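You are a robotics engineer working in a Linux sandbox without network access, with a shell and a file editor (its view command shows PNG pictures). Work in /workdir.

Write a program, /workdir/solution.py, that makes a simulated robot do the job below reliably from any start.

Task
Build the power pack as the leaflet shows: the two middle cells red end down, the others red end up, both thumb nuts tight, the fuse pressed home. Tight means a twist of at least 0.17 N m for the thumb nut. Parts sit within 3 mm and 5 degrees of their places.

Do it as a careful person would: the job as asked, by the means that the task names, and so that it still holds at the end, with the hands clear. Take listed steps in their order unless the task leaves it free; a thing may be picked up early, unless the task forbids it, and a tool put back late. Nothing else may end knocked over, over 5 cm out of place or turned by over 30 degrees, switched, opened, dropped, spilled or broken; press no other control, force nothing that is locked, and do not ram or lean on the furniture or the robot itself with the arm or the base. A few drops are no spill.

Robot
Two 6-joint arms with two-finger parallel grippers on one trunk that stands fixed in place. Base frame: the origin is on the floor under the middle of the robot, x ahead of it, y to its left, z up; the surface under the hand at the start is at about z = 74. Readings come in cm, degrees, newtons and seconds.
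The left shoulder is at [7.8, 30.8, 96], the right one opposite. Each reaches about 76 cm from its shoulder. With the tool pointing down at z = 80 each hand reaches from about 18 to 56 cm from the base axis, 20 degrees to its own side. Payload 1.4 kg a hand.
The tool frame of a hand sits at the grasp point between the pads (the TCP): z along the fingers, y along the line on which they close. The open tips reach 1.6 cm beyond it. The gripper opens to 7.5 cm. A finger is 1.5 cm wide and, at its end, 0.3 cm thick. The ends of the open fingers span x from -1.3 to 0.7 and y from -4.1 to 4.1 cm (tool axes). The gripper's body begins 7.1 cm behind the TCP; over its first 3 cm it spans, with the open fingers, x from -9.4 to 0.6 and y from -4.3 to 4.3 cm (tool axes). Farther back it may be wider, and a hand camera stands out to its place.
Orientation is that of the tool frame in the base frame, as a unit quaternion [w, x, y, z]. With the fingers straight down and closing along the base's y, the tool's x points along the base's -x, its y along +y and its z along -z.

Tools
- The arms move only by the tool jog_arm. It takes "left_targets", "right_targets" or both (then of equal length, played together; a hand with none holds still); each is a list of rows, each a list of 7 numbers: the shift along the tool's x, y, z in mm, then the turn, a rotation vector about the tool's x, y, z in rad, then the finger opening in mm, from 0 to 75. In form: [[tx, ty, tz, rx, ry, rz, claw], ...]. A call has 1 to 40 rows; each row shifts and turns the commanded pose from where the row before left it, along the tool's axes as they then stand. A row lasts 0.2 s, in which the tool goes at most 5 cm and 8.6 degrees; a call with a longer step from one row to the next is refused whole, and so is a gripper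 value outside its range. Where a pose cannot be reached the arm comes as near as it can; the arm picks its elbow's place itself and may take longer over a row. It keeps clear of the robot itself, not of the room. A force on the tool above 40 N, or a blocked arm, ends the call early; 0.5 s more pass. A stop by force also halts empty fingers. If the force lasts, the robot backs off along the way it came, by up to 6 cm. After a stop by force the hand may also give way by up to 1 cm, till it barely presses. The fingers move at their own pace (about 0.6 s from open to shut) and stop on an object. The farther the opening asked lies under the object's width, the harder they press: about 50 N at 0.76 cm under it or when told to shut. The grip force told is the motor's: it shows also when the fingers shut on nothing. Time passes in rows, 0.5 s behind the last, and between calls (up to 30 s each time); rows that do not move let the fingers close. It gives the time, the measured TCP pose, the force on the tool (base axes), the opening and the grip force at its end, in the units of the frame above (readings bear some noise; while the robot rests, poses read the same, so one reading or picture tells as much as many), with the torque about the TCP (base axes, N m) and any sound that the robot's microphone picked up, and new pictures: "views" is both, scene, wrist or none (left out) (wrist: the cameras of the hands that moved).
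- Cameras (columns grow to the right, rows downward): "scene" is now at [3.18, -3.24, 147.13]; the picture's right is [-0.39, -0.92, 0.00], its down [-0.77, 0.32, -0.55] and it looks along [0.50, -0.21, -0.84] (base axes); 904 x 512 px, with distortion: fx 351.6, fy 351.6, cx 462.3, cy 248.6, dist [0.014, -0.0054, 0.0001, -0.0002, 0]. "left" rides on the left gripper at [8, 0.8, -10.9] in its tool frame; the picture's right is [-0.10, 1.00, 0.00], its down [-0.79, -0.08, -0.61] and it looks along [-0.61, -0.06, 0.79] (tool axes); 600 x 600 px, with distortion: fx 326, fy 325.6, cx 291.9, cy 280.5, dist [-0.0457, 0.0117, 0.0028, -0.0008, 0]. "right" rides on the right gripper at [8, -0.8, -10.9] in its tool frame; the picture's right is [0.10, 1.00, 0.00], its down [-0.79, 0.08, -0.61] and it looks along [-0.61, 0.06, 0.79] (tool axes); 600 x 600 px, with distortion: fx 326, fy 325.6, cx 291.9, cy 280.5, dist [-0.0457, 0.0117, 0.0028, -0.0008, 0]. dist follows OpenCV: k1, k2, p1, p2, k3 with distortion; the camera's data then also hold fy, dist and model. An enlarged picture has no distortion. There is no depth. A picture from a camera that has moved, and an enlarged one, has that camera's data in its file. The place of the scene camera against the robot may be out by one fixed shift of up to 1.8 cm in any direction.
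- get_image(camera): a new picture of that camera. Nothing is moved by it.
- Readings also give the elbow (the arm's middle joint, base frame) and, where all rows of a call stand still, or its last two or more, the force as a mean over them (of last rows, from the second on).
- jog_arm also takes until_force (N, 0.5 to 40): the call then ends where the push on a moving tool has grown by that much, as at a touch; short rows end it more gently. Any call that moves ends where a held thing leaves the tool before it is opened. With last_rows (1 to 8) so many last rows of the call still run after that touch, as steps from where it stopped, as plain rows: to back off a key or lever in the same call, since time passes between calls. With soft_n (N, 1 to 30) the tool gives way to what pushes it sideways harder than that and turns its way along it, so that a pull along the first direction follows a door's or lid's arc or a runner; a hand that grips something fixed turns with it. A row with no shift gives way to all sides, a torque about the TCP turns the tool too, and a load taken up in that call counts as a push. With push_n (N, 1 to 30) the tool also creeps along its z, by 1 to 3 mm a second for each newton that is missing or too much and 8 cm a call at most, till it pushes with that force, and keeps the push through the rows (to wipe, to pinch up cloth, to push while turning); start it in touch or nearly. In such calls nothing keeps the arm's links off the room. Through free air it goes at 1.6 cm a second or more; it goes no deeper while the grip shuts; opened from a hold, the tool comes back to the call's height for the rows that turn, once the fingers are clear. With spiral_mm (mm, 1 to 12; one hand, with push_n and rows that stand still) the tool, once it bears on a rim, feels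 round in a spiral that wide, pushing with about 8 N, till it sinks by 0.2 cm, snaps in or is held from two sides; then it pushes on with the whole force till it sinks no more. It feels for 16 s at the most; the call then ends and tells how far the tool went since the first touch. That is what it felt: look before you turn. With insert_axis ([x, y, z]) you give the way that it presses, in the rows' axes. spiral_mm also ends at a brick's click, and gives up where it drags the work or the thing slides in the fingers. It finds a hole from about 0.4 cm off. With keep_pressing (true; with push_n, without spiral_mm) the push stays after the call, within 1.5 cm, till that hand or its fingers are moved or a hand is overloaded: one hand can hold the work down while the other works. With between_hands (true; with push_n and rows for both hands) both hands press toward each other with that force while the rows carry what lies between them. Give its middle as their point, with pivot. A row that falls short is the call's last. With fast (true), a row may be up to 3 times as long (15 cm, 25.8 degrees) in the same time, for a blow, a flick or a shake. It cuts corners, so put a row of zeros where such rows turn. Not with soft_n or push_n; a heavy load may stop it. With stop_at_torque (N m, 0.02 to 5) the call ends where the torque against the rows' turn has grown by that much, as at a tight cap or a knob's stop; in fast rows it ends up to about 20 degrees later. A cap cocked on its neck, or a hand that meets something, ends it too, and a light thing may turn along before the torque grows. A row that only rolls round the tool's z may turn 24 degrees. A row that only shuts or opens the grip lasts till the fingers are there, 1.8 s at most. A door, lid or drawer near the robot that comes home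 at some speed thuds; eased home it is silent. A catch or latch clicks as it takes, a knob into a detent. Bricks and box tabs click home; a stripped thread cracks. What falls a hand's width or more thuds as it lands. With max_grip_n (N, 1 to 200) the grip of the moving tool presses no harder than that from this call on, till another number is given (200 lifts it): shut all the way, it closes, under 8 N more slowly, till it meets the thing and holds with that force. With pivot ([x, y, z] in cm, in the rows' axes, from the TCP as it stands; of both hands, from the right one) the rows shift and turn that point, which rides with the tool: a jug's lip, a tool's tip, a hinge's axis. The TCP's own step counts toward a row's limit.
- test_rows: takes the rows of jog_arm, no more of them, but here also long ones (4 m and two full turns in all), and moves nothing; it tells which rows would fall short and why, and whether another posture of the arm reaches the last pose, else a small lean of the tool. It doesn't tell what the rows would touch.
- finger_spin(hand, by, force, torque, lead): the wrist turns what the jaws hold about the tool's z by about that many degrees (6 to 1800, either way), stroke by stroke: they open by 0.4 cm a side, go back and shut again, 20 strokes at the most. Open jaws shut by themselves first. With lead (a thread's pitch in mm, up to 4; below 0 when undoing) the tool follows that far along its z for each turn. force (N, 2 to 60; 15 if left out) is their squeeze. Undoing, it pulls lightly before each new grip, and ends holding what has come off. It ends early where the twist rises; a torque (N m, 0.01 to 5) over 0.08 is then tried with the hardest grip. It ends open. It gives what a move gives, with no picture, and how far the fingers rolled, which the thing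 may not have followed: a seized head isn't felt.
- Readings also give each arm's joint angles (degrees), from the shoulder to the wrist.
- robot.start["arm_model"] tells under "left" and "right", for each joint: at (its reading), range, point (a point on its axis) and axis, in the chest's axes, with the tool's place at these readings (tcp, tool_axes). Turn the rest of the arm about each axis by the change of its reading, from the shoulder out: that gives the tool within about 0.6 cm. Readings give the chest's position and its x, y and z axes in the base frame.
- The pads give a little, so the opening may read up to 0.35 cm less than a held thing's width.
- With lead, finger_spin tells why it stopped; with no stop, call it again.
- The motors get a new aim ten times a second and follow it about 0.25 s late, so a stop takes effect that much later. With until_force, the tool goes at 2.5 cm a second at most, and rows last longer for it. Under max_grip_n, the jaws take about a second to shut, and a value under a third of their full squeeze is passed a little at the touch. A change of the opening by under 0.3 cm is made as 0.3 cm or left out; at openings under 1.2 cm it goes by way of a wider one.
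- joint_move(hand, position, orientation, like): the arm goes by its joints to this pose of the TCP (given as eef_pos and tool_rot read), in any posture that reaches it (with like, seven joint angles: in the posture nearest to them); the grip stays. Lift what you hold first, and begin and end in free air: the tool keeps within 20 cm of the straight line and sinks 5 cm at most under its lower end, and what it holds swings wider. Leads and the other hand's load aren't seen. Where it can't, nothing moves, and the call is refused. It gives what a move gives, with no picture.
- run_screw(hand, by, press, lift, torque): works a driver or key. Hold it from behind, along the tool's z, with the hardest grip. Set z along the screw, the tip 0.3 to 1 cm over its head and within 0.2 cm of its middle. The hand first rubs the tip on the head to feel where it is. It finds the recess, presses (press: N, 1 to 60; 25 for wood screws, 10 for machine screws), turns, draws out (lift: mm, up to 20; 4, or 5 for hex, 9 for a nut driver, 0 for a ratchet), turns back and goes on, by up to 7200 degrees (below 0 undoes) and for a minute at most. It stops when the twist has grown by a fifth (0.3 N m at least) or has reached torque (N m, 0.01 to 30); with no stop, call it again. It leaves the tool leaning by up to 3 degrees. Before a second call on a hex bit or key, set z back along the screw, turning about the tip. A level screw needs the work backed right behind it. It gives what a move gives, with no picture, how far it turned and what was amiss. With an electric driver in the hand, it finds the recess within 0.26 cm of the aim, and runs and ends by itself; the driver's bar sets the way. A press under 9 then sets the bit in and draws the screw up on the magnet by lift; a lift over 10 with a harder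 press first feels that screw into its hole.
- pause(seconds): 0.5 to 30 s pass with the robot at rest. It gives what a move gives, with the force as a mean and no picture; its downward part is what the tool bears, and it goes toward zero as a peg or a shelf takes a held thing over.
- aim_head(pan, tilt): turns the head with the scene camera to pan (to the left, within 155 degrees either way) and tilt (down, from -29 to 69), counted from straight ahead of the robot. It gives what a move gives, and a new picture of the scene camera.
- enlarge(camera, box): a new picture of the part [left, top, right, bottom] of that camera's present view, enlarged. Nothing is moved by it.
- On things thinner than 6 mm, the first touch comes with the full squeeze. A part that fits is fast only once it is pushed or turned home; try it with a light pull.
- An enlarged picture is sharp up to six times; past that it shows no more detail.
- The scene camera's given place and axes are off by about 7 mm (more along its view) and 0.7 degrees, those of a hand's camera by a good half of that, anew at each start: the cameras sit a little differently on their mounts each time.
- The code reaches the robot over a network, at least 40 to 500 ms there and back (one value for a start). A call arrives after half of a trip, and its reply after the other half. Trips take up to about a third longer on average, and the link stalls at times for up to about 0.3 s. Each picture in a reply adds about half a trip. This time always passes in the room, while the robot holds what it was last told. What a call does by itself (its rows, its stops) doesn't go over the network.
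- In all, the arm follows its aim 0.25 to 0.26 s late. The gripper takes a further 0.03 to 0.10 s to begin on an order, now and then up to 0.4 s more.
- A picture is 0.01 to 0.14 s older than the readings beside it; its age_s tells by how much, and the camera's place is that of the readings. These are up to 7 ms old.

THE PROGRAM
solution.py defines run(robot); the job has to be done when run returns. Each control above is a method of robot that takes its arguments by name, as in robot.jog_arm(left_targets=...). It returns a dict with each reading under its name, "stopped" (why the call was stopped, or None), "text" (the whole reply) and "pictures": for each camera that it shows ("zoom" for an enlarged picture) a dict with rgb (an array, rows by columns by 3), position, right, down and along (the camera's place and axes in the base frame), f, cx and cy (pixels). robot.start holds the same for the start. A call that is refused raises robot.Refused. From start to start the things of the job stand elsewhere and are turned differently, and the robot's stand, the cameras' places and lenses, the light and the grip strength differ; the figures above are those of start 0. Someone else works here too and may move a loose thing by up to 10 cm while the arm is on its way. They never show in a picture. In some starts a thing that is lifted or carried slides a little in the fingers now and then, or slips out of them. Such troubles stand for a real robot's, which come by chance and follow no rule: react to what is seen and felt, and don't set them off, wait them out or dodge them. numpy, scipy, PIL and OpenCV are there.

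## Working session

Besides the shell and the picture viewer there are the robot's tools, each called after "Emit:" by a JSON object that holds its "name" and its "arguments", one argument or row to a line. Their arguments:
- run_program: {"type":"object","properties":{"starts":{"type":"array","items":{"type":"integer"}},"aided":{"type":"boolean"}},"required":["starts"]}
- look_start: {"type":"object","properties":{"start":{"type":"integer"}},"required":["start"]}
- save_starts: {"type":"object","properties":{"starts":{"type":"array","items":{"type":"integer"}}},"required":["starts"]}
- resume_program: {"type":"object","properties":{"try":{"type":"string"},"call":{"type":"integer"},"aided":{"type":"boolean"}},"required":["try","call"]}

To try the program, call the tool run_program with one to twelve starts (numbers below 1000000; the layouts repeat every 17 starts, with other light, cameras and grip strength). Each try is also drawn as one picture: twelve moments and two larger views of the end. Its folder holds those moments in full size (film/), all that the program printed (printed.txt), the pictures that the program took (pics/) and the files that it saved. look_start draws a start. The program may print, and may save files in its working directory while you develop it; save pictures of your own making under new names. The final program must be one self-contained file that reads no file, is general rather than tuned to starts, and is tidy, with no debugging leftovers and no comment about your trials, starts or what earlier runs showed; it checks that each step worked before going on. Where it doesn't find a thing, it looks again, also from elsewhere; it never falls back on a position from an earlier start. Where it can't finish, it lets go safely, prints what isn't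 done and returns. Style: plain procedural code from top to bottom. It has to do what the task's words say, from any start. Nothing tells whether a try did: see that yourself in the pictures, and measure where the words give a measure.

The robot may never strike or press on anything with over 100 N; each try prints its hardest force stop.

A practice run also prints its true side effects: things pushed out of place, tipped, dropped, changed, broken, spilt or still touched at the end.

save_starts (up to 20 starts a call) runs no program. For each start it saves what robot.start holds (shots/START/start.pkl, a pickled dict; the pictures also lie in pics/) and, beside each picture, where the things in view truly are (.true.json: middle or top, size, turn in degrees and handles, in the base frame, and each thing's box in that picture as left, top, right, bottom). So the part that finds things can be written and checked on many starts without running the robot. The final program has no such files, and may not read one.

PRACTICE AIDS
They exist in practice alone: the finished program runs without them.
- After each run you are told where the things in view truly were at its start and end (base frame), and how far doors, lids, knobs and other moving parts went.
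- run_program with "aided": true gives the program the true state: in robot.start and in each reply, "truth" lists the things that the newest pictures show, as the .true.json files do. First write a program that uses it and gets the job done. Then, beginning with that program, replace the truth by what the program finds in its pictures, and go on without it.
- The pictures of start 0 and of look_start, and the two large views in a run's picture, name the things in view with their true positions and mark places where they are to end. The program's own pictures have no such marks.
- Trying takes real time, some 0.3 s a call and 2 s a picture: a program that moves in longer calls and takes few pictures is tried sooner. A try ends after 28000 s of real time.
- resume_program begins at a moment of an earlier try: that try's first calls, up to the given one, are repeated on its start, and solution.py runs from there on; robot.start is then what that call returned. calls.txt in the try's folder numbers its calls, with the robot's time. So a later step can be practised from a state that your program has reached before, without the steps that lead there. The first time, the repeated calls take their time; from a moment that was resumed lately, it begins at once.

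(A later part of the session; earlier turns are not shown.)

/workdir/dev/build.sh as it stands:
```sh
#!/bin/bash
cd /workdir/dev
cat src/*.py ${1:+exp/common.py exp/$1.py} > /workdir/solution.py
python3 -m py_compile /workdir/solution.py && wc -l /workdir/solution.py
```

```bash
cd /workdir/dev; cat src/j_build.py src/k_nut.py
```

```text
# ----------------------------------------------------------------------------- the leaflet's steps
# For each part: its seat on the base, how far above that it first touches, how high it is brought in,
# and for a close fit, how far from its middle that fit lies. A nut's seat is where its thread begins to bite.

def make_step(name, kind, at, entry, rise, span=None, R=None):
    return dict(name=name, kind=kind, seat=pose(R, at), entry=entry, rise=rise, span=span)


STEPS = [make_step("middle cell %d" % (k + 1), "cell", (*at, 7.75), 1.35, 7.5, R=OVERTURNED) for k, at in enumerate(SOCKETS[:2])]
STEPS += [make_step("outer cell %d" % (k + 1), "cell", (*at, 1.25), 1.35, 7.5) for k, at in enumerate(SOCKETS[2:])]
STEPS += [make_step("spacer frame", "frame", (0, 0, 6.22), 3.65, 5.2, POST),
          make_step("wide cap", "wide cap", (-COLUMN / 2, 0, 7.1), 0.65, 3.8, 3),
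          make_step("narrow cap", "narrow cap", (COLUMN, 0, 7.1), 0.65, 3.8, 3),
          make_step("board", "board", (0, 0, 7.05), 2.85, 4.4, POST)]
STEPS += [make_step("thumb nut %d" % (k + 1), "nut", (*at, 9.25), 0.62, 2.9, 0.1) for k, at in enumerate(POSTS)]
STEPS += [make_step("fuse", "fuse", (0, 0, 8.85), 1.07, 3.4, 1.3)]

# Where a part is tried, in the tool's axes. A picture tells least about the place along x, toward the camera.
SHIFTS = [(0, 0), (0, 0), (0.09, 0), (-0.09, 0), (0, 0.09), (0, -0.09), (0.18, 0), (-0.18, 0),
          (0.11, 0.12), (0.11, -0.12), (-0.07, 0.15), (-0.07, -0.15), (0.27, 0), (-0.27, 0)]


def loose(bench, kind):
    return [thing for thing in standing(bench) if thing["kind"] == kind and "seat" not in thing]


def holder(bench):
    """The arm that holds something, or None."""
    return next((arm for arm in bench["arms"] if arm["held"]), None)


def take(bench, parts, job, shunned=()):
    """Picks up the handiest of these parts, a fallen one first. One that is hemmed in is drawn into the open, or its neighbour is taken."""
    picks = [(best_pick(part["kind"], part["pose"], obstacles(bench, [part]), job if job["kind"] == part["kind"] else None), part)
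             for part in parts]
    plan, part = min(picks, key=lambda pick: pick[0]["total"] - 20 * pick[1].get("fallen", 0) if pick[0] else np.inf)
    kind, cost = part["kind"], plan["cost"] if plan else np.inf
    bearable = {"nut": 4, "board": 4, "cell": np.inf if part["pose"][2, 2] ** 2 > 0.5 else 99}.get(kind, 2.3)
    easing = cost > bearable and plan_drag(bench, part, cost - 1.2)
    if easing:
        drag(bench, part, *easing)
    elif plan:
        pick_up(bench, part, plan)
    else:
        neighbours = [thing for thing in standing(bench, [*parts, *shunned, *pack(bench)]) if thing["kind"] in PARTS
                      and gap(body_at(kind, part["pose"]), [body_at(thing["kind"], thing["pose"])], 6) < 5]
        need(neighbours, "no %s can be picked up" % kind)
        bench["reserved"] |= cv2.dilate(footprint(corners_of(shape_of(part), part["pose"])), np.ones((25, 25)))
        take(bench, neighbours, job, [*parts, *shunned])


def fetch(bench, step):
    """Gets a part for a step into a grip from which it can be seated. Gives the arm and its seating."""
    kind = step["kind"]
    if not holder(bench) and not loose(bench, kind):
        hunt(bench, [kind])
    job = make_job(bench, kind, bench["base"]["pose"] @ step["seat"], step["rise"], strays(bench))
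    need(job["seatings"], "no hand can reach the place of the %s" % step["name"])
    for _ in range(10):
        arm = holder(bench)
        wanted = arm and arm["held"]["kind"] == kind and not strays(bench)
        way = wanted and onward(job, arm["hand"], arm["grip"])
        if way and "meeting" in way:
            hand_over(bench, arm, way["meeting"])
        elif way:
            return arm, way
        elif arm:
            put_down(bench, arm, job if wanted else None)
        else:
            need(strays(bench) or loose(bench, kind), "no %s is to be found" % kind)
            take(bench, strays(bench) or loose(bench, kind), job)
    raise Trouble("the %s does not get into a grip that fits its place" % kind)


def off_seat(bench, arm, seat):
    """How far the held part is from its seat, along the base's axes."""
    return (inv(bench["base"]["pose"]) @ tool(arm) @ arm["hold"] - seat)[:3, 3]


def height_over(bench, arm, seat):
    return off_seat(bench, arm, seat)[2]


def over(bench, arm, seat, height, shift=(0, 0)):
    """The tool's pose that has the held part at this height over its seat."""
    return bench["base"]["pose"] @ pose(p=(*shift, height)) @ seat @ inv(arm["hold"])


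def sight(bench, arm, reach=0.0):
    """Measures the held part and the pack in one picture."""
    picture = close_look(bench, arm, [arm["held"], bench["base"]], 0.5 + reach)
    check_hold(bench, arm, picture)
    see_pack(bench, picture, reach)


def bring(bench, arm, step, seating):
    """Brings the held part over its seat, looking past it at the pack on the way. Gives the seat that suits the grip."""
    def cost(A):
        margin = min(room(arm["hand"], over(bench, arm, A, height)) for height in (0, step["rise"]))
        return np.linalg.norm(difference(bench["base"]["pose"] @ A, seating["part"])[3:]) + max(5 - margin, 0) / 2

    seat = min(likenesses(step["kind"], step["seat"], 5), key=cost)
    aside = 8 if step["kind"] in ("frame", "wide cap", "board") else 0
    views = [over(bench, arm, seat, step["rise"]) @ pose(p=(0, y, 0)) for y in (-aside, aside)]
    travel(bench, arm, max(views, key=lambda T: room(arm["hand"], T) - 0.01 * T[0, 3]))
    sight(bench, arm, 2.0)
    need(gap(hand_at(over(bench, arm, seat, 0), arm["width"] + 0.4), obstacles(bench)) > -0.1,
         "the %s has slid too far in the fingers" % step["kind"])
    glide(arm, over(bench, arm, seat, step["rise"]))
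    return seat


def enter(bench, arm, step, seat, shift):
    """Lines the held part up just over where it first touches, and lowers it a little. Tells whether it went in."""
    entry = step["entry"]
    if step["span"]:
        hover(arm, over(bench, arm, seat, entry, shift), 0.6)
        for tries in range(7):
            sight(bench, arm)
            goal = over(bench, arm, seat, entry, shift) @ arm["hold"]
            if not trim(arm, goal, step["span"], 0.055 + 0.008 * tries):
                break
        dip(arm, goal, 0.8)
    else:
        glide(arm, over(bench, arm, seat, entry + 0.5, shift))
        sight(bench, arm)
        glide(arm, over(bench, arm, seat, entry - 0.7, shift), 3, free=False)
    return height_over(bench, arm, seat) < entry - 0.27


def sink(bench, arm, seat):
    """Lowers a part that has gone in, stage by stage. Tells whether it got down to its seat."""
    start = height_over(bench, arm, seat)
    for height in np.linspace(start, -0.25, max(int(start / 1.1), 0) + 2)[1:]:
        glide(arm, over(bench, arm, seat, height), 3, free=False)
        if height_over(bench, arm, seat) > height + 0.55:
            return False
    return True


def push_home(bench, arm, seat):
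    """Pushes the fuse in, ever harder once its blades have found the slot. Tells whether they have."""
    goal = inverse(arm["hand"], lifted(tool(arm), -height_over(bench, arm, seat)))
    for force in (2, 10, 18, 27):
        drive(arm, between(arm["q"], goal, 4), free=False, press=force)
        if height_over(bench, arm, seat) > 0.85:
            break
    drive(arm, [arm["q"]], free=False)
    return height_over(bench, arm, seat) < 0.85


def tamp(bench, arm, part, T, force):
    """Presses with the shut fingertips on the middle of a part that sits too high, at T."""
    corners = corners_of(shape_of(part), T)
    tips = tips_on(tool(arm)[:3, :3], np.r_[T[:2, 3], corners[:, 2].max()])
    opening = arm["claw"]
    set_fingers(arm, 0)
    glide(arm, lifted(tips, 1.2))
    for share in (0, 0.35, 0.7, 1):
        drive(arm, between(arm["q"], inverse(arm["hand"], lifted(tips, -0.4)), 4), free=False, press=share * force)
    drive(arm, [arm["q"]], free=False)
    lift(arm, 3.0)
    set_fingers(arm, opening)


def seat_error(bench, arm, part):
    """How far a part on the pack lies from its seat: along the base's axes in cm, and its tilt in degrees."""
    picture = close_look(bench, arm, [bench["base"], part], 1.0)
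    see_pack(bench, picture, 1.0)
    T, score = track(picture, shape_of(part), part["pose"], (0,), 0.8, company(bench, [part]), (0.5, 0.5, 0.5, 3, 3, 5), slack=0.15)
    if score < 0.4:
        forget(bench, part)
        raise Trouble("the %s is not seen in its place" % part["kind"])
    if part["kind"] == "board":
        T = true_side(picture, "board", T, company(bench, [part]))
    tilt = np.degrees(np.linalg.norm(difference(part["pose"], T)[3:6 if KINDS[part["kind"]]["period"] else 5]))
    return (inv(bench["base"]["pose"]) @ T)[:3, 3] - part["seat"][:3, 3], tilt, T


def place_part(bench, step):
    """Fetches a step's part, puts it in its place and lets go."""
    arm, seating = fetch(bench, step)
    part, seat = arm["held"], bring(bench, arm, step, seating)
    arm["snap_heard"], lead = False, np.zeros(2)
    for shift in SHIFTS @ (inv(bench["base"]["pose"]) @ tool(arm))[:2, :2].T:
        entered = enter(bench, arm, step, seat, shift + lead)
        if push_home(bench, arm, seat) if step["kind"] == "fuse" else entered and sink(bench, arm, seat):
            break
        if not step["span"]:
            lead = np.clip(lead + 0.6 * (shift - off_seat(bench, arm, seat)[:2]), -0.5, 0.5)
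        lift(arm, max(step["entry"] + 0.6 - height_over(bench, arm, seat), 0.8), speed=4)
    else:
        raise Trouble("the %s does not go into its place" % step["name"])
    part.update(seat=seat, step=step["name"])
    set_base(bench, bench["base"]["pose"])
    release(arm, UP, 4.0, 1.0)
    return arm


def part_of(bench, step):
    """The part that has been put in the place of a step, or None."""
    return next((thing for thing in mounted(bench) if thing["step"] == step["name"]), None)


def note_fallen_in(bench, step):
    """Takes a part that has fallen right into the place of a step for the part of that step."""
    for part, seat in itertools.product(loose(bench, step["kind"]), likenesses(step["kind"], step["seat"], 5)):
        off = difference(bench["base"]["pose"] @ seat, part["pose"])
        if part.get("fallen") and (abs(off) < (0.6, 0.6, 1.2, 0.15, 0.15, 0.1)).all() and not part_of(bench, step):
            part.update(seat=seat, step=step["name"], fallen=False, pose=bench["base"]["pose"] @ seat)


def stand_over(bench, step):
    """Brings a hand over the part that is in the place of a step. Gives the arm."""
    part = part_of(bench, step)
    seatings = make_job(bench, step["kind"], part["pose"], min(step["rise"], 4.0), [part])["seatings"]
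    need(seatings, "no hand can reach the place of the %s" % step["name"])
    arm = bench["arms"][seatings[0]["hand"] == "left"]
    arm.update(claw=seatings[0]["grip"]["width"] + 1.0, snap_heard=False)
    travel(bench, arm, lifted(seatings[0]["tool"], min(step["rise"], 4.0)))
    return arm


def seat_part(bench, step):
    """Puts a step's part in its place unless it is there, and looks whether it sits right."""
    note_fallen_in(bench, step)
    arm = stand_over(bench, step) if part_of(bench, step) else place_part(bench, step)
    part = part_of(bench, step)
    shift, tilt, T = seat_error(bench, arm, part)
    slack, is_fuse = 0.55 if step["kind"] == "cell" else 0.3, step["kind"] == "fuse"
    if (shift[2] > slack or is_fuse and not arm["snap_heard"]) and np.hypot(*shift[:2]) < slack and step["kind"] != "nut":
        tamp(bench, arm, part, T, 27 if is_fuse else 5)
        shift, tilt, T = seat_error(bench, arm, part)
    lowest = -0.45 if step["kind"] == "nut" else -np.inf  # a nut that is upside down slides down its rod
    if np.hypot(*shift[:2]) > slack + 0.05 or not lowest < shift[2] < slack + 0.1 or tilt > 6:
        del part["seat"]
        part.update(pose=T, askew=True, fallen=False)
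        raise Trouble("the %s does not sit right" % step["name"])


# ----------------------------------------------------------------------------- screwing a nut down
# The pack stands loose on the table. While a nut is wrung tight, the hand bears down on it, or the pack would turn along.

PITCH, NUT_HOME, SNUG, TIGHT = 0.1, 8.65, 0.125, 0.28


def on_nut(nut, turn, height=0.0):
    """The tool's pose on a nut that sits on its rod, turned clockwise by turn."""
    return nut["pose"] @ pose(pointing(-turn), (0, 0, 0.62 + TIP + height))


def stroke_ends(bench, hand, nut, margin=6):
    """The first and the last turn of the longest stroke that a hand can make round a nut, by margin inside the joints' limits."""
    around, poses = obstacles(bench, pack(bench)), {turn: on_nut(nut, turn) for turn in range(0, 360, 4)}
    rolls = sorted((inverse(hand, T)[5], turn) for turn, T in poses.items()
                   if min(room(hand, lifted(T, z)) for z in (0, 2.5)) > margin and gap(hand_at(T, 4), around) > 1)
    rolls = np.reshape(rolls, (-1, 2))
    turns = max(np.split(rolls[:, 1], np.flatnonzero(np.diff(rolls[:, 0]) > 9) + 1), key=len)
    return turns[:1].sum() + np.array([0, 4 * max(len(turns) - 1, 0)])


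def swing(arm, nut, turns, heights=(0,), press=0.0):
    """Rolls the hand round a nut from one turn to another, through a series of heights.

    While it presses on the nut it goes slowly, so as not to drag the pack about."""
    n = int(abs(turns[1] - turns[0]) / (7.2 if press else 15)) + 3
    pace = np.minimum(1, np.minimum(np.arange(n) + 1, np.arange(n)[::-1] + 0.7) / 2.5)
    path = [inverse(arm["hand"], on_nut(nut, np.interp(s, (0, 1), turns), np.interp(s, np.linspace(0, 1, len(heights)), heights)))
            for s in np.cumsum(pace) / pace.sum()]
    need(all(q is not None for q in path), "the nut is out of the %s arm's reach" % arm["hand"])
    stopped = drive(arm, path, fast=not press, free=not press, press=press)
    need(not stopped, "the hand on the nut was stopped: %s" % stopped)


def turn_of(arm, nut, ends):
    """How far round a nut the hand stands, counted like the ends of its stroke."""
    R = (inv(on_nut(nut, ends.mean())) @ tool(arm))[:3, :3]
    return ends.mean() + np.degrees(np.arctan2(R[1, 0], R[0, 0]))


def see_nut(bench, arm, nut, swung=0):
    """Measures the pose of the pack, which may have swung round the nut by so many degrees, and the nut's height on its rod."""
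    picture, shape = close_look(bench, arm, [bench["base"], nut], 0.7), pack_shape(bench)
    fits, others = [], in_sight(picture, nut["pose"], 15, company(bench, pack(bench)))
    for turn in range(0, int(swung), 7):
        T = nut["pose"] @ pose(rz(-turn)) @ inv(nut["pose"]) @ bench["base"]["pose"]
        fits.append(fit(picture, shape, T, nut["pose"], (0.4, 0.4, 0.15, 0.5, 0.5, 4), others))
        if fits[-1][1] > 0.62:
            break
    if fits:
        set_base(bench, max(fits, key=lambda f: f[1])[0])
    see_pack(bench, picture, 1.5)
    others = in_sight(picture, nut["pose"], 2, company(bench, [nut]))
    starts = [lifted(nut["pose"], NUT_HOME + height - nut["seat"][2, 3]) for height in (0.05, 0.3, 0.55)]
    T, score = max((fit(picture, NUT, A, A, (0.05, 0.05, 0.2, 0.5, 0.5, 0.5), others, (0.2,)) for A in starts), key=lambda f: f[1])
    need(score > 0.4, "the nut is not seen on its rod")
    nut.update(seat=lifted(nut["seat"], T[2, 3] - nut["pose"][2, 3]), pose=lifted(nut["pose"], T[2, 3] - nut["pose"][2, 3]))


def is_tight(twists):
    """Whether the twists that were felt since a nut got snug show it to be tight."""
    return len(twists) > 2 and np.mean(twists[-2:]) > TIGHT or len(twists) > 9 and np.mean(twists[-6:]) > TIGHT - 0.06


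def screw_on(arm, nut, ends):
    """Turns the gripped nut to the end of the stroke, or till it is tight: the nearer to its seat, the shorter the steps."""
    turn, twists, press = ends[0], nut["twists"], 6
    while turn < ends[1] and not is_tight(twists) and len(twists) < 13 and arm["width"] > 1.9:
        while twists and press < 26:
            press += 10
            swing(arm, nut, (turn, turn), press=press)
        left = nut["seat"][2, 3] - NUT_HOME - PITCH * (turn - ends[0]) / 360
        last, turn = turn, min(turn + (4 if twists else max(30, 360 * (left - 0.2) / PITCH)), ends[1])
        swing(arm, nut, (last, turn), press=press)
        twists.append(arm["reply"][arm["hand"] + "_ft_torque"][2])
        if np.mean(twists[-3:]) < SNUG:
            twists.clear()
            press = 6


def tighten(bench, step):
    """Screws a step's nut down till it is tight, and looks whether it is down."""
    if not part_of(bench, step):
        seat_part(bench, step)
    nut = part_of(bench, step)
    nut["twists"] = nut.get("twists", [])[-3:]
    strokes = {hand: np.mean([np.ptp(stroke_ends(bench, hand, nut, margin)) for margin in (6, 9)]) for hand in SIDE}
    arm = max(bench["arms"], key=lambda a: strokes[a["hand"]] - np.linalg.norm(tool(a) - nut["pose"]))
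    ends, arm["claw"] = stroke_ends(bench, arm["hand"], nut), 3.9
    need(np.ptp(ends) > 40, "no hand has room to turn the nut")
    travel(bench, arm, on_nut(nut, ends[0], 2.5))
    see_nut(bench, arm, nut)
    for _ in range(int(3600 / np.ptp(ends)) + 4):
        if is_tight(nut["twists"]) or len(nut["twists"]) > 12:
            break
        ends = stroke_ends(bench, arm["hand"], nut)
        for _ in range(2):
            miss = difference(tool(arm), on_nut(nut, ends[0]))
            if np.linalg.norm(miss[:3]) > 0.27 or abs(miss[5]) > 0.1:
                swing(arm, nut, (turn_of(arm, nut, ends), ends[0]), (max(miss[2], 0.6), 0.5, 0))
        set_fingers(arm, 0)
        need(arm["width"] > 1.9, "the fingers did not shut on the nut")
        try:
            screw_on(arm, nut, ends)
        finally:
            drive(arm, [arm["q"]], 1, free=False)
            arm["claw"] = 3.9
        turn = turn_of(arm, nut, ends)
        swing(arm, nut, (turn, ends[0]), (0.2, 0.5, 0.5, 0.5, 0.5, 0))
        see_nut(bench, arm, nut, turn - ends[0] + 8)
    lift(arm, 2.5)
    need(is_tight(nut["twists"]), "the nut does not get tight")
    need(nut["seat"][2, 3] < NUT_HOME + 0.33, "the nut has jammed before it is down")
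```

```bash
cd /workdir/dev; cat src/l_base.py src/m_run.py; cat dry_a.txt dry_b.txt
```

```text
# ----------------------------------------------------------------------------- drawing the base near

TOLLS = dict.fromkeys(GRIPS, 1) | {"board": 2.5, "frame": 1.5}


def awkwardness(T):
    """How hard it is for the hands to work on a base at T; nil where all of it lies well within reach."""
    x, y, _ = move_points(T, [(*at, 0) for at in POSTS + SOCKETS]).T
    return max(np.hypot(x - 6, 30 - abs(y)).max() - 42, 0) ** 2 / 4 + max(29 - x.min(), 0) ** 2 / 3


def slide_path(A, B):
    d = difference(A, B)
    n = int(max(np.linalg.norm(d[:3]) / 1.5, np.degrees(abs(d[5])) / 8)) + 1
    return [nudge(A, d * k / n) for k in range(n + 1)]


def rim_of(mask):
    return np.argwhere(cv2.morphologyEx(mask, cv2.MORPH_GRADIENT, np.ones((2, 2))))[::3, ::-1] / MAP_SCALE + MAP_CORNER


def plan_slide(bench):
    """The base's poses on the way to the best place for the work, and the parts that lie in that way.

    A way costs a toll for each thing in it, for ground that was not seen to be bare, and for the table's edge."""
    start, things = bench["base"]["pose"], standing(bench, pack(bench))
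    clouds = [move_points(thing["pose"], kind_body(thing["kind"])["points"])[::3, :2] for thing in things]
    clouds += [rim_of(without_holes(bench["bare"], 20)), rim_of(bench["table"])]
    points, firsts = np.concatenate(clouds), np.cumsum([0] + [len(cloud) for cloud in clouds[:-1]])
    tolls = np.array([t.get("toll", TOLLS.get(t["kind"], 99)) for t in things] + [10, 99])

    def gaps(T):
        return np.minimum.reduceat((abs((points - T[:2, 3]) @ T[:2, :2]) - BASE[0]["corners"].max(0)[:2]).max(1), firsts)

    options, at_start = [], gaps(start)
    for x, y, turn in itertools.product(np.arange(29, 46, 1.5), np.arange(-24, 25, 1.5), (0, -12, 12, -25, 25, -45, 45, -70, 70)):
        T = pose(rz(turn) @ start[:3, :3], (x, y, start[2, 3]))
        options.append((awkwardness(T) + 1.2 + np.linalg.norm(T[:3, 3] - start[:3, 3]) / 20 + (turn / 40) ** 2, T))
    best = (awkwardness(start), [], [])
    for cost, T in sorted(options, key=lambda option: option[0]):
        if cost >= best[0]:
            break
        path = slide_path(start, T)
        hit = np.any([gaps(P) < np.minimum(1.4, at_start - 0.3 + 0.12 * k) for k, P in enumerate(path)], axis=0)
        hit |= gaps(T) < np.where(tolls < 10, 2.0, 0)
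        if cost + tolls[hit].sum() < best[0]:
            best = (cost + tolls[hit].sum(), path, [thing for thing, bad in zip(things, hit) if bad])
    return best[1:]


def slide_base(bench, path):
    """Takes the base by a post and slides it over the table, as far along a path as one grip will go."""
    base, around, options = bench["base"], obstacles(bench, pack(bench)), []
    for hand, grip in itertools.product(SIDE, GRIPS["base"]):
        plan = stance(hand, "base", base["pose"], grip, obstacles(bench), 2.0, 8)
        poses = [T @ grip["tool"] for T in path] if plan else []
        poses = list(itertools.takewhile(lambda T: room(hand, T) > 3 and gap(hand_at(T, 3), around) > 0.8, poses))
        while poses and room(hand, lifted(poses[-1], 8, -poses[-1][:3, 2])) < 1:
            poses.pop()
        if len(poses) > 1:
            options.append((plan["cost"] + strain(min(room(hand, T) for T in poses)) + 3 * (len(path) - len(poses)), plan, len(poses)))
    need(options, "no hand can draw the base nearer")
    _, plan, count = min(options, key=lambda option: option[0])
    arm, grip = bench["arms"][plan["hand"] == "left"], plan["grip"]
    arm["claw"] = grip["width"] + 2.0
    bench["tried"].append(grip)
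    travel(bench, arm, lifted(plan["tool"], 8, plan["up"]))
    see_pack(bench, close_look(bench, arm, [base], 2.0), 2.0)
    grasp(arm, base, grip, base["pose"] @ grip["tool"], plan["up"], 8)
    end = pose(path[count - 1][:3, :3] @ path[0][:3, :3].T @ base["pose"][:3, :3], np.r_[path[count - 1][:2, 3], base["pose"][2, 3]])
    joints = [inverse(arm["hand"], T @ inv(arm["hold"])) for T in slide_path(base["pose"], end)[1:]]
    stopped = drive(arm, paced(arm, [q for q in joints if q is not None], 4), free=False)
    set_base(bench, level(tool(arm) @ arm["hold"]))
    release(arm, -tool(arm)[:3, 2], 8, 2.0)
    see_pack(bench, close_look(bench, arm, [base], 3.0), 3.0)
    need(not stopped, "the base does not slide")


def shut_in(bench, T):
    """The loose parts that the finished pack at T would keep the hands from."""
    built = [body_at(step["kind"], T @ step["seat"]) for step in STEPS[:-1]] + [body_at("base", T)]
    near = [thing for thing in standing(bench, pack(bench)) if thing["kind"] in GRIPS and "toll" not in thing
            and np.linalg.norm(thing["pose"][:2, 3] - T[:2, 3]) < 20]
    picks = [best_pick(thing["kind"], thing["pose"], obstacles(bench, [thing] + pack(bench)) + built) for thing in near]
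    return [thing for thing, pick in zip(near, picks) if not pick]


def last_job(bench, kind, T):
    """The job of the last part of a kind, with the base at T."""
    step = [step for step in STEPS if step["kind"] == kind][-1]
    return make_job(bench, kind, T @ step["seat"], step["rise"])


def set_aside(bench, parts, T):
    """Moves one of these parts to where it is not in the way, and at hand for a base at T.

    If there is no room for any of them, they are to be shunned."""
    picks = [(best_pick(part["kind"], part["pose"], obstacles(bench, [part]), hands=[hand]), part) for part in parts for hand in SIDE]
    options = []
    for plan, part in sorted((pick for pick in picks if pick[0]), key=lambda pick: pick[0]["total"]):
        if not options or part is options[0][2]:
            job = last_job(bench, part["kind"], T)
            put = best_rest(bench, part, plan["hand"], plan["grip"], job, (ROOMY, SCANT))
            options += [(plan["total"] + put["total"], plan, part, job)] if put else []
    if options:
        _, plan, part, job = min(options, key=lambda option: option[0])
        pick_up(bench, part, plan)
        if holder(bench):
            put_down(bench, holder(bench), job)
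    else:
        for part in parts:
            part["toll"] = 99


def ready_base(bench):
    """Brings the base to where the hands can work on it, after clearing the way."""
    if not holder(bench):
        hunt(bench, PARTS)
    for _ in range(14):
        path, parts = plan_slide(bench)
        end = (path or [bench["base"]["pose"]])[-1]
        bench["reserved"] *= 0
        for T, margin in [(T, 1.4) for T in path] + [(end, 2.0)]:
            footprint(move_points(T, prism(outline_box(8.15 + margin, 4.43 + margin), 0, 1, "none", step=9)["corners"]), bench["reserved"])
        parts = parts or shut_in(bench, end)
        if holder(bench):
            put_down(bench, holder(bench), last_job(bench, holder(bench)["held"]["kind"], end))
        elif parts:
            set_aside(bench, parts, end)
        elif path:
            slide_base(bench, path)
        else:
            return
    raise Trouble("the base does not get within reach")


# ----------------------------------------------------------------------------- keeping track of the bench

def open_bench(robot, arms, gaze):
    """Parks the arms, calibrates them and the head's camera by the base, and finds all things."""
    for arm in arms:
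        move(arm, between(arm["q"], park_pose(arm["hand"])), 20)
    picture = prepare(overview(robot, gaze))
    seen = spot(picture, "base", [], table_top(picture), spread=(2, 2, 2, 0.7, 0.7, 8), least=0.6)
    need(seen, "the base is not in sight")
    base = dict(kind="base", pose=calibrate(arms, level(seen[0])))
    bench = dict(robot=robot, arms=arms, base=base, things=[base], gaze=gaze, head_error=base["pose"] @ inv(seen[0]),
                 last_seen={}, reserved=np.zeros(MAP_SIZE[::-1], np.uint8))
    chart_bench(bench, dict(picture, frame=bench["head_error"] @ picture["frame"]))
    return bench


def missing(bench, kinds):
    return [kind for kind in kinds if lack(bench, kind)]


def lookouts(bench, place, count):
    """Arms and poses of their hands, well clear of everything, from which a place is seen."""
    arm = bench["arms"][int(place[1] > 0)]
    poses = [forward(arm["hand"], q) for q in sighting_poses(arm["hand"], place, count)]
    return [(arm, T) for T in poses if gap(hand_at(T, 7.5), obstacles(bench)) > 2.5]


def go_and_stand(bench, arm, T):
    arm["claw"] = 7.5
    travel(bench, arm, T)


def size_up(bench, part, eye):
    """Looks from another side at a part that was seen from eye alone, to tell how far off it lies."""
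    place, rest = middle_of(part), company(bench, [part])
    ray = unit(place - eye)

    def merit(lookout):
        camera = lookout[1] @ lookout[0]["mount"]
        outline = contour(shape_of(part), inv(camera) @ part["pose"], in_sight(dict(frame=camera), part["pose"], 8, rest))[0]
        return len(outline) * min(np.linalg.norm(np.cross(ray, unit(place - camera[:3, 3]))), 0.5)

    for arm, T in sorted(lookouts(bench, place, 8), key=merit)[-1:]:
        go_and_stand(bench, arm, T)
        picture = close_look(bench, arm, [part], 3.5)
        T, score = seek(picture, part["kind"], rest, place, [lifted(part["pose"], slide, ray) for slide in (0, -1, 1)])
        if score > 0.6:
            part["pose"] = T
            sight_line = unit(middle_of(part) - picture["frame"][:3, 3])
            miss, slope = np.cross(ray, place - middle_of(part)), np.cross(ray, sight_line)
            part["pose"] = lifted(T, np.clip(miss @ slope / (slope @ slope + 0.08), -1.5, 1.5), sight_line)
        elif score < 0.35:
            forget(bench, part)


def look_for(bench, arm, kinds):
    """Looks from where a hand stands for the missing parts of these kinds."""
    wide, things, known = hand_picture(arm, 0, 0, np.inf), bench["things"], len(bench["things"])
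    for kind in missing(bench, kinds):
        flat = spot(wide, kind, things, bench["table"], lack(bench, kind), least=0.7)
        seats = [bench["base"]["pose"] @ step["seat"] for step in STEPS if step["kind"] == kind and not part_of(bench, step)]
        for place in [T[:3, 3] for T in flat] + odd_places(wide, kind, things, bench["table"])[:lack(bench, kind) + 1]:
            if lack(bench, kind):
                T, score = seek(look(arm, [place], np.ptp(kind_body(kind)["points"]) / 2 + 4), kind, things, place, flat + seats)
                things += [dict(kind=kind, pose=T, askew=True, fallen=True)] if score > 0.68 else []
    for part in things[known:]:
        size_up(bench, part, wide["frame"][:3, 3])


def hunt(bench, kinds, afar=True):
    """Looks with the hands' cameras for the missing parts of these kinds: where they were last seen, then all over the table."""
    places = [bench["last_seen"][kind][:2] for kind in kinds if kind in bench["last_seen"]] + [bench["base"]["pose"][:2, 3]]
    for x, y in places + afar * [(30, -3), (30, 3), (50, -8), (50, 8), (34, -30), (34, 28), (55, -35), (55, 25)]:
        for arm, T in lookouts(bench, np.array([x, y, TABLE]), 3) if missing(bench, kinds) else ():
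            if missing(bench, kinds):
                go_and_stand(bench, arm, T)
                look_for(bench, arm, kinds)
    bench["last_seen"].clear()


def survey(bench):
    """Looks from the head whether all is where it was, and forgets the parts that are not."""
    picture = prepare(overview(bench["robot"], bench["gaze"]))
    picture["frame"] = bench["head_error"] @ picture["frame"]
    shape, rest, T = pack_shape(bench), company(bench, pack(bench)), bench["base"]["pose"]
    found, score = track(picture, shape, T, (0,), 1.0, rest, (1, 1, 0.3, 0.5, 0.5, 3))
    if score < 0.6:
        found, score = max((found, score), track(picture, shape, T, range(-45, 46, 9), 11, [], (1, 1, 0.3, 0.5, 0.5, 5), slack=0.4),
                           key=lambda f: f[1])
    if score > 0.45 and np.linalg.norm(found - T) > 0.6:
        set_base(bench, level(found))
    for thing in standing(bench, pack(bench)):
        if thing["kind"] in COUNTS:
            hidden = len(contour(shape_of(thing), inv(picture["frame"]) @ thing["pose"],
                                 in_sight(picture, thing["pose"], 8, company(bench, [thing])))[0]) < 30
            seen = dict(thing)
            if not locate(dict(bench, things=company(bench, [thing])), picture, seen, 1.0) and not hidden:
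                forget(bench, thing)
            elif np.linalg.norm((middle_of(seen) - middle_of(thing))[:2]) > 0.8:
                thing.update(seen)
    find_missing(bench, picture, FIXTURES)


def clear_hands(bench):
    """Notes what has slipped out of the fingers, lifts the hands off the work and parks them."""
    company(bench)
    for arm in bench["arms"]:
        set_fingers(arm, arm["claw"])
        if has_lost(arm):
            forget(bench, arm["held"])
            arm["held"] = None
        if not arm["held"] and arm["claw"] == 0:
            set_fingers(arm, arm["width"] + 1.0)
        if tool(arm)[2, 3] < TABLE + 16:
            T = forward(arm["hand"], raised(arm["hand"], arm["q"], tool(arm)[2, 3] + 6))
            drive(arm, paced(arm, straight(arm["hand"], tool(arm), T) or [inverse(arm["hand"], T)], 6))
    for arm in bench["arms"]:
        renew_aim(arm)
        park(bench, arm)


def persist(bench, action, *details):
    """Does a piece of the work. After trouble, it takes stock and tries again, and shuns the grips that have failed.

    Tells whether it is done."""
    for grip in itertools.chain(*GRIPS.values()):
        grip["doubt"] = 0.0
    for attempt in range(7):
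        bench["tried"] = []
        try:
            if attempt:
                clear_hands(bench)
                survey(bench)
                lost = [kind for kind in PARTS if kind in bench["last_seen"]]
                if holder(bench) and (attempt > 1 or lost):
                    put_down(bench, holder(bench))
                hunt(bench, lost, afar=False)
            action(bench, *details)
            return True
        except Exception as trouble:
            print("Trouble:", trouble)
            for grip in bench["tried"]:
                grip["doubt"] += 0.6
    return False


def let_go(bench):
    """Puts down what is still held, and takes the hands away from the work."""
    for _ in range(3):
        try:
            clear_hands(bench)
            if not holder(bench):
                return
            put_down(bench, holder(bench))
        except Exception as trouble:
            print("Trouble:", trouble)


# ----------------------------------------------------------------------------- the job

def run(robot):
    arms, bench = [make_arm(robot, hand) for hand in ("right", "left")], None
    work = [("set up the base", ready_base, ())]
    for step in STEPS:
        work.append(("fit the " + step["name"], seat_part, (step,)))
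        work += [("tighten the " + step["name"], tighten, (step,))] * (step["kind"] == "nut")
    for gaze in GAZES:
        try:
            bench = bench or open_bench(robot, arms, gaze)
        except Exception as trouble:
            print("Trouble:", trouble)
    while bench and work and persist(bench, work[0][1], *work[0][2]):
        work.pop(0)
    if bench:
        let_go(bench)
    print("Not done: " + ", ".join(name for name, _, _ in work) if work else "The pack is built.")
```

```bash
cd /workdir/dev; for i in $(seq 1 50); do pgrep -f dry.py >/dev/null || break; sleep 8; done; cat dry_a.txt dry_b.txt | cut -c1-200
```

```text
0 The pack is built. cpu 20 (route 2) sim 963 room 18 24
1 The pack is built. cpu 17 (route 3) sim 995 room 16 25
2 The pack is built. cpu 22 (route 3) sim 910 room 11 22
3 The pack is built. cpu 18 (route 2) sim 875 room 10 21
4 The pack is built. cpu 33 (route 2) sim 928 room 17 23
5 The pack is built. cpu 38 (route 2) sim 973 room 9 24
6 The pack is built. cpu 30 (route 2) sim 1007 room 13 25
7 The pack is built. cpu 26 (route 2) sim 944 room 7 24
8 The pack is built. cpu 22 (route 2) sim 940 room 14 23
9 The pack is built. cpu 17 (route 3) sim 894 room 17 20
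10 The pack is built. cpu 45 (route 3) sim 1041 room 8 28
11 The pack is built. cpu 30 (route 2) sim 1020 room 13 26
12 The pack is built. cpu 19 (route 2) sim 918 room 11 22
13 The pack is built. cpu 24 (route 3) sim 984 room 19 25
14 The pack is built. cpu 16 (route 3) sim 896 room 14 20
15 The pack is built. cpu 33 (route 2) sim 1002 room 13  Rce0v Lnu0v Lnu0v Rba30 [36,-2,87 a0.5] Rce-10 Lce20. Lce-10 Rce0. Lce0. Lce10. Lce0. Lce30. Lfr0. Rwi10. Rna10. Rbo10. Lnu0. (228) Lnu0. (224)
    T1 x1 drag fuse
16 The pack is built. cpu 24 (route 2) sim 891 room 10 22
```

```bash
cd /workdir/dev; cp -r src src_1805; ./build.sh; python3 -m pyflakes ../solution.py 2>&1 | head; tail -5 ../solution.py
```

```text
2540 /workdir/solution.py
python3.13: No module named pyflakes
    while bench and work and persist(bench, work[0][1], *work[0][2]):
        work.pop(0)
    if bench:
        let_go(bench)
    print("Not done: " + ", ".join(name for name, _, _ in work) if work else "The pack is built.")
```

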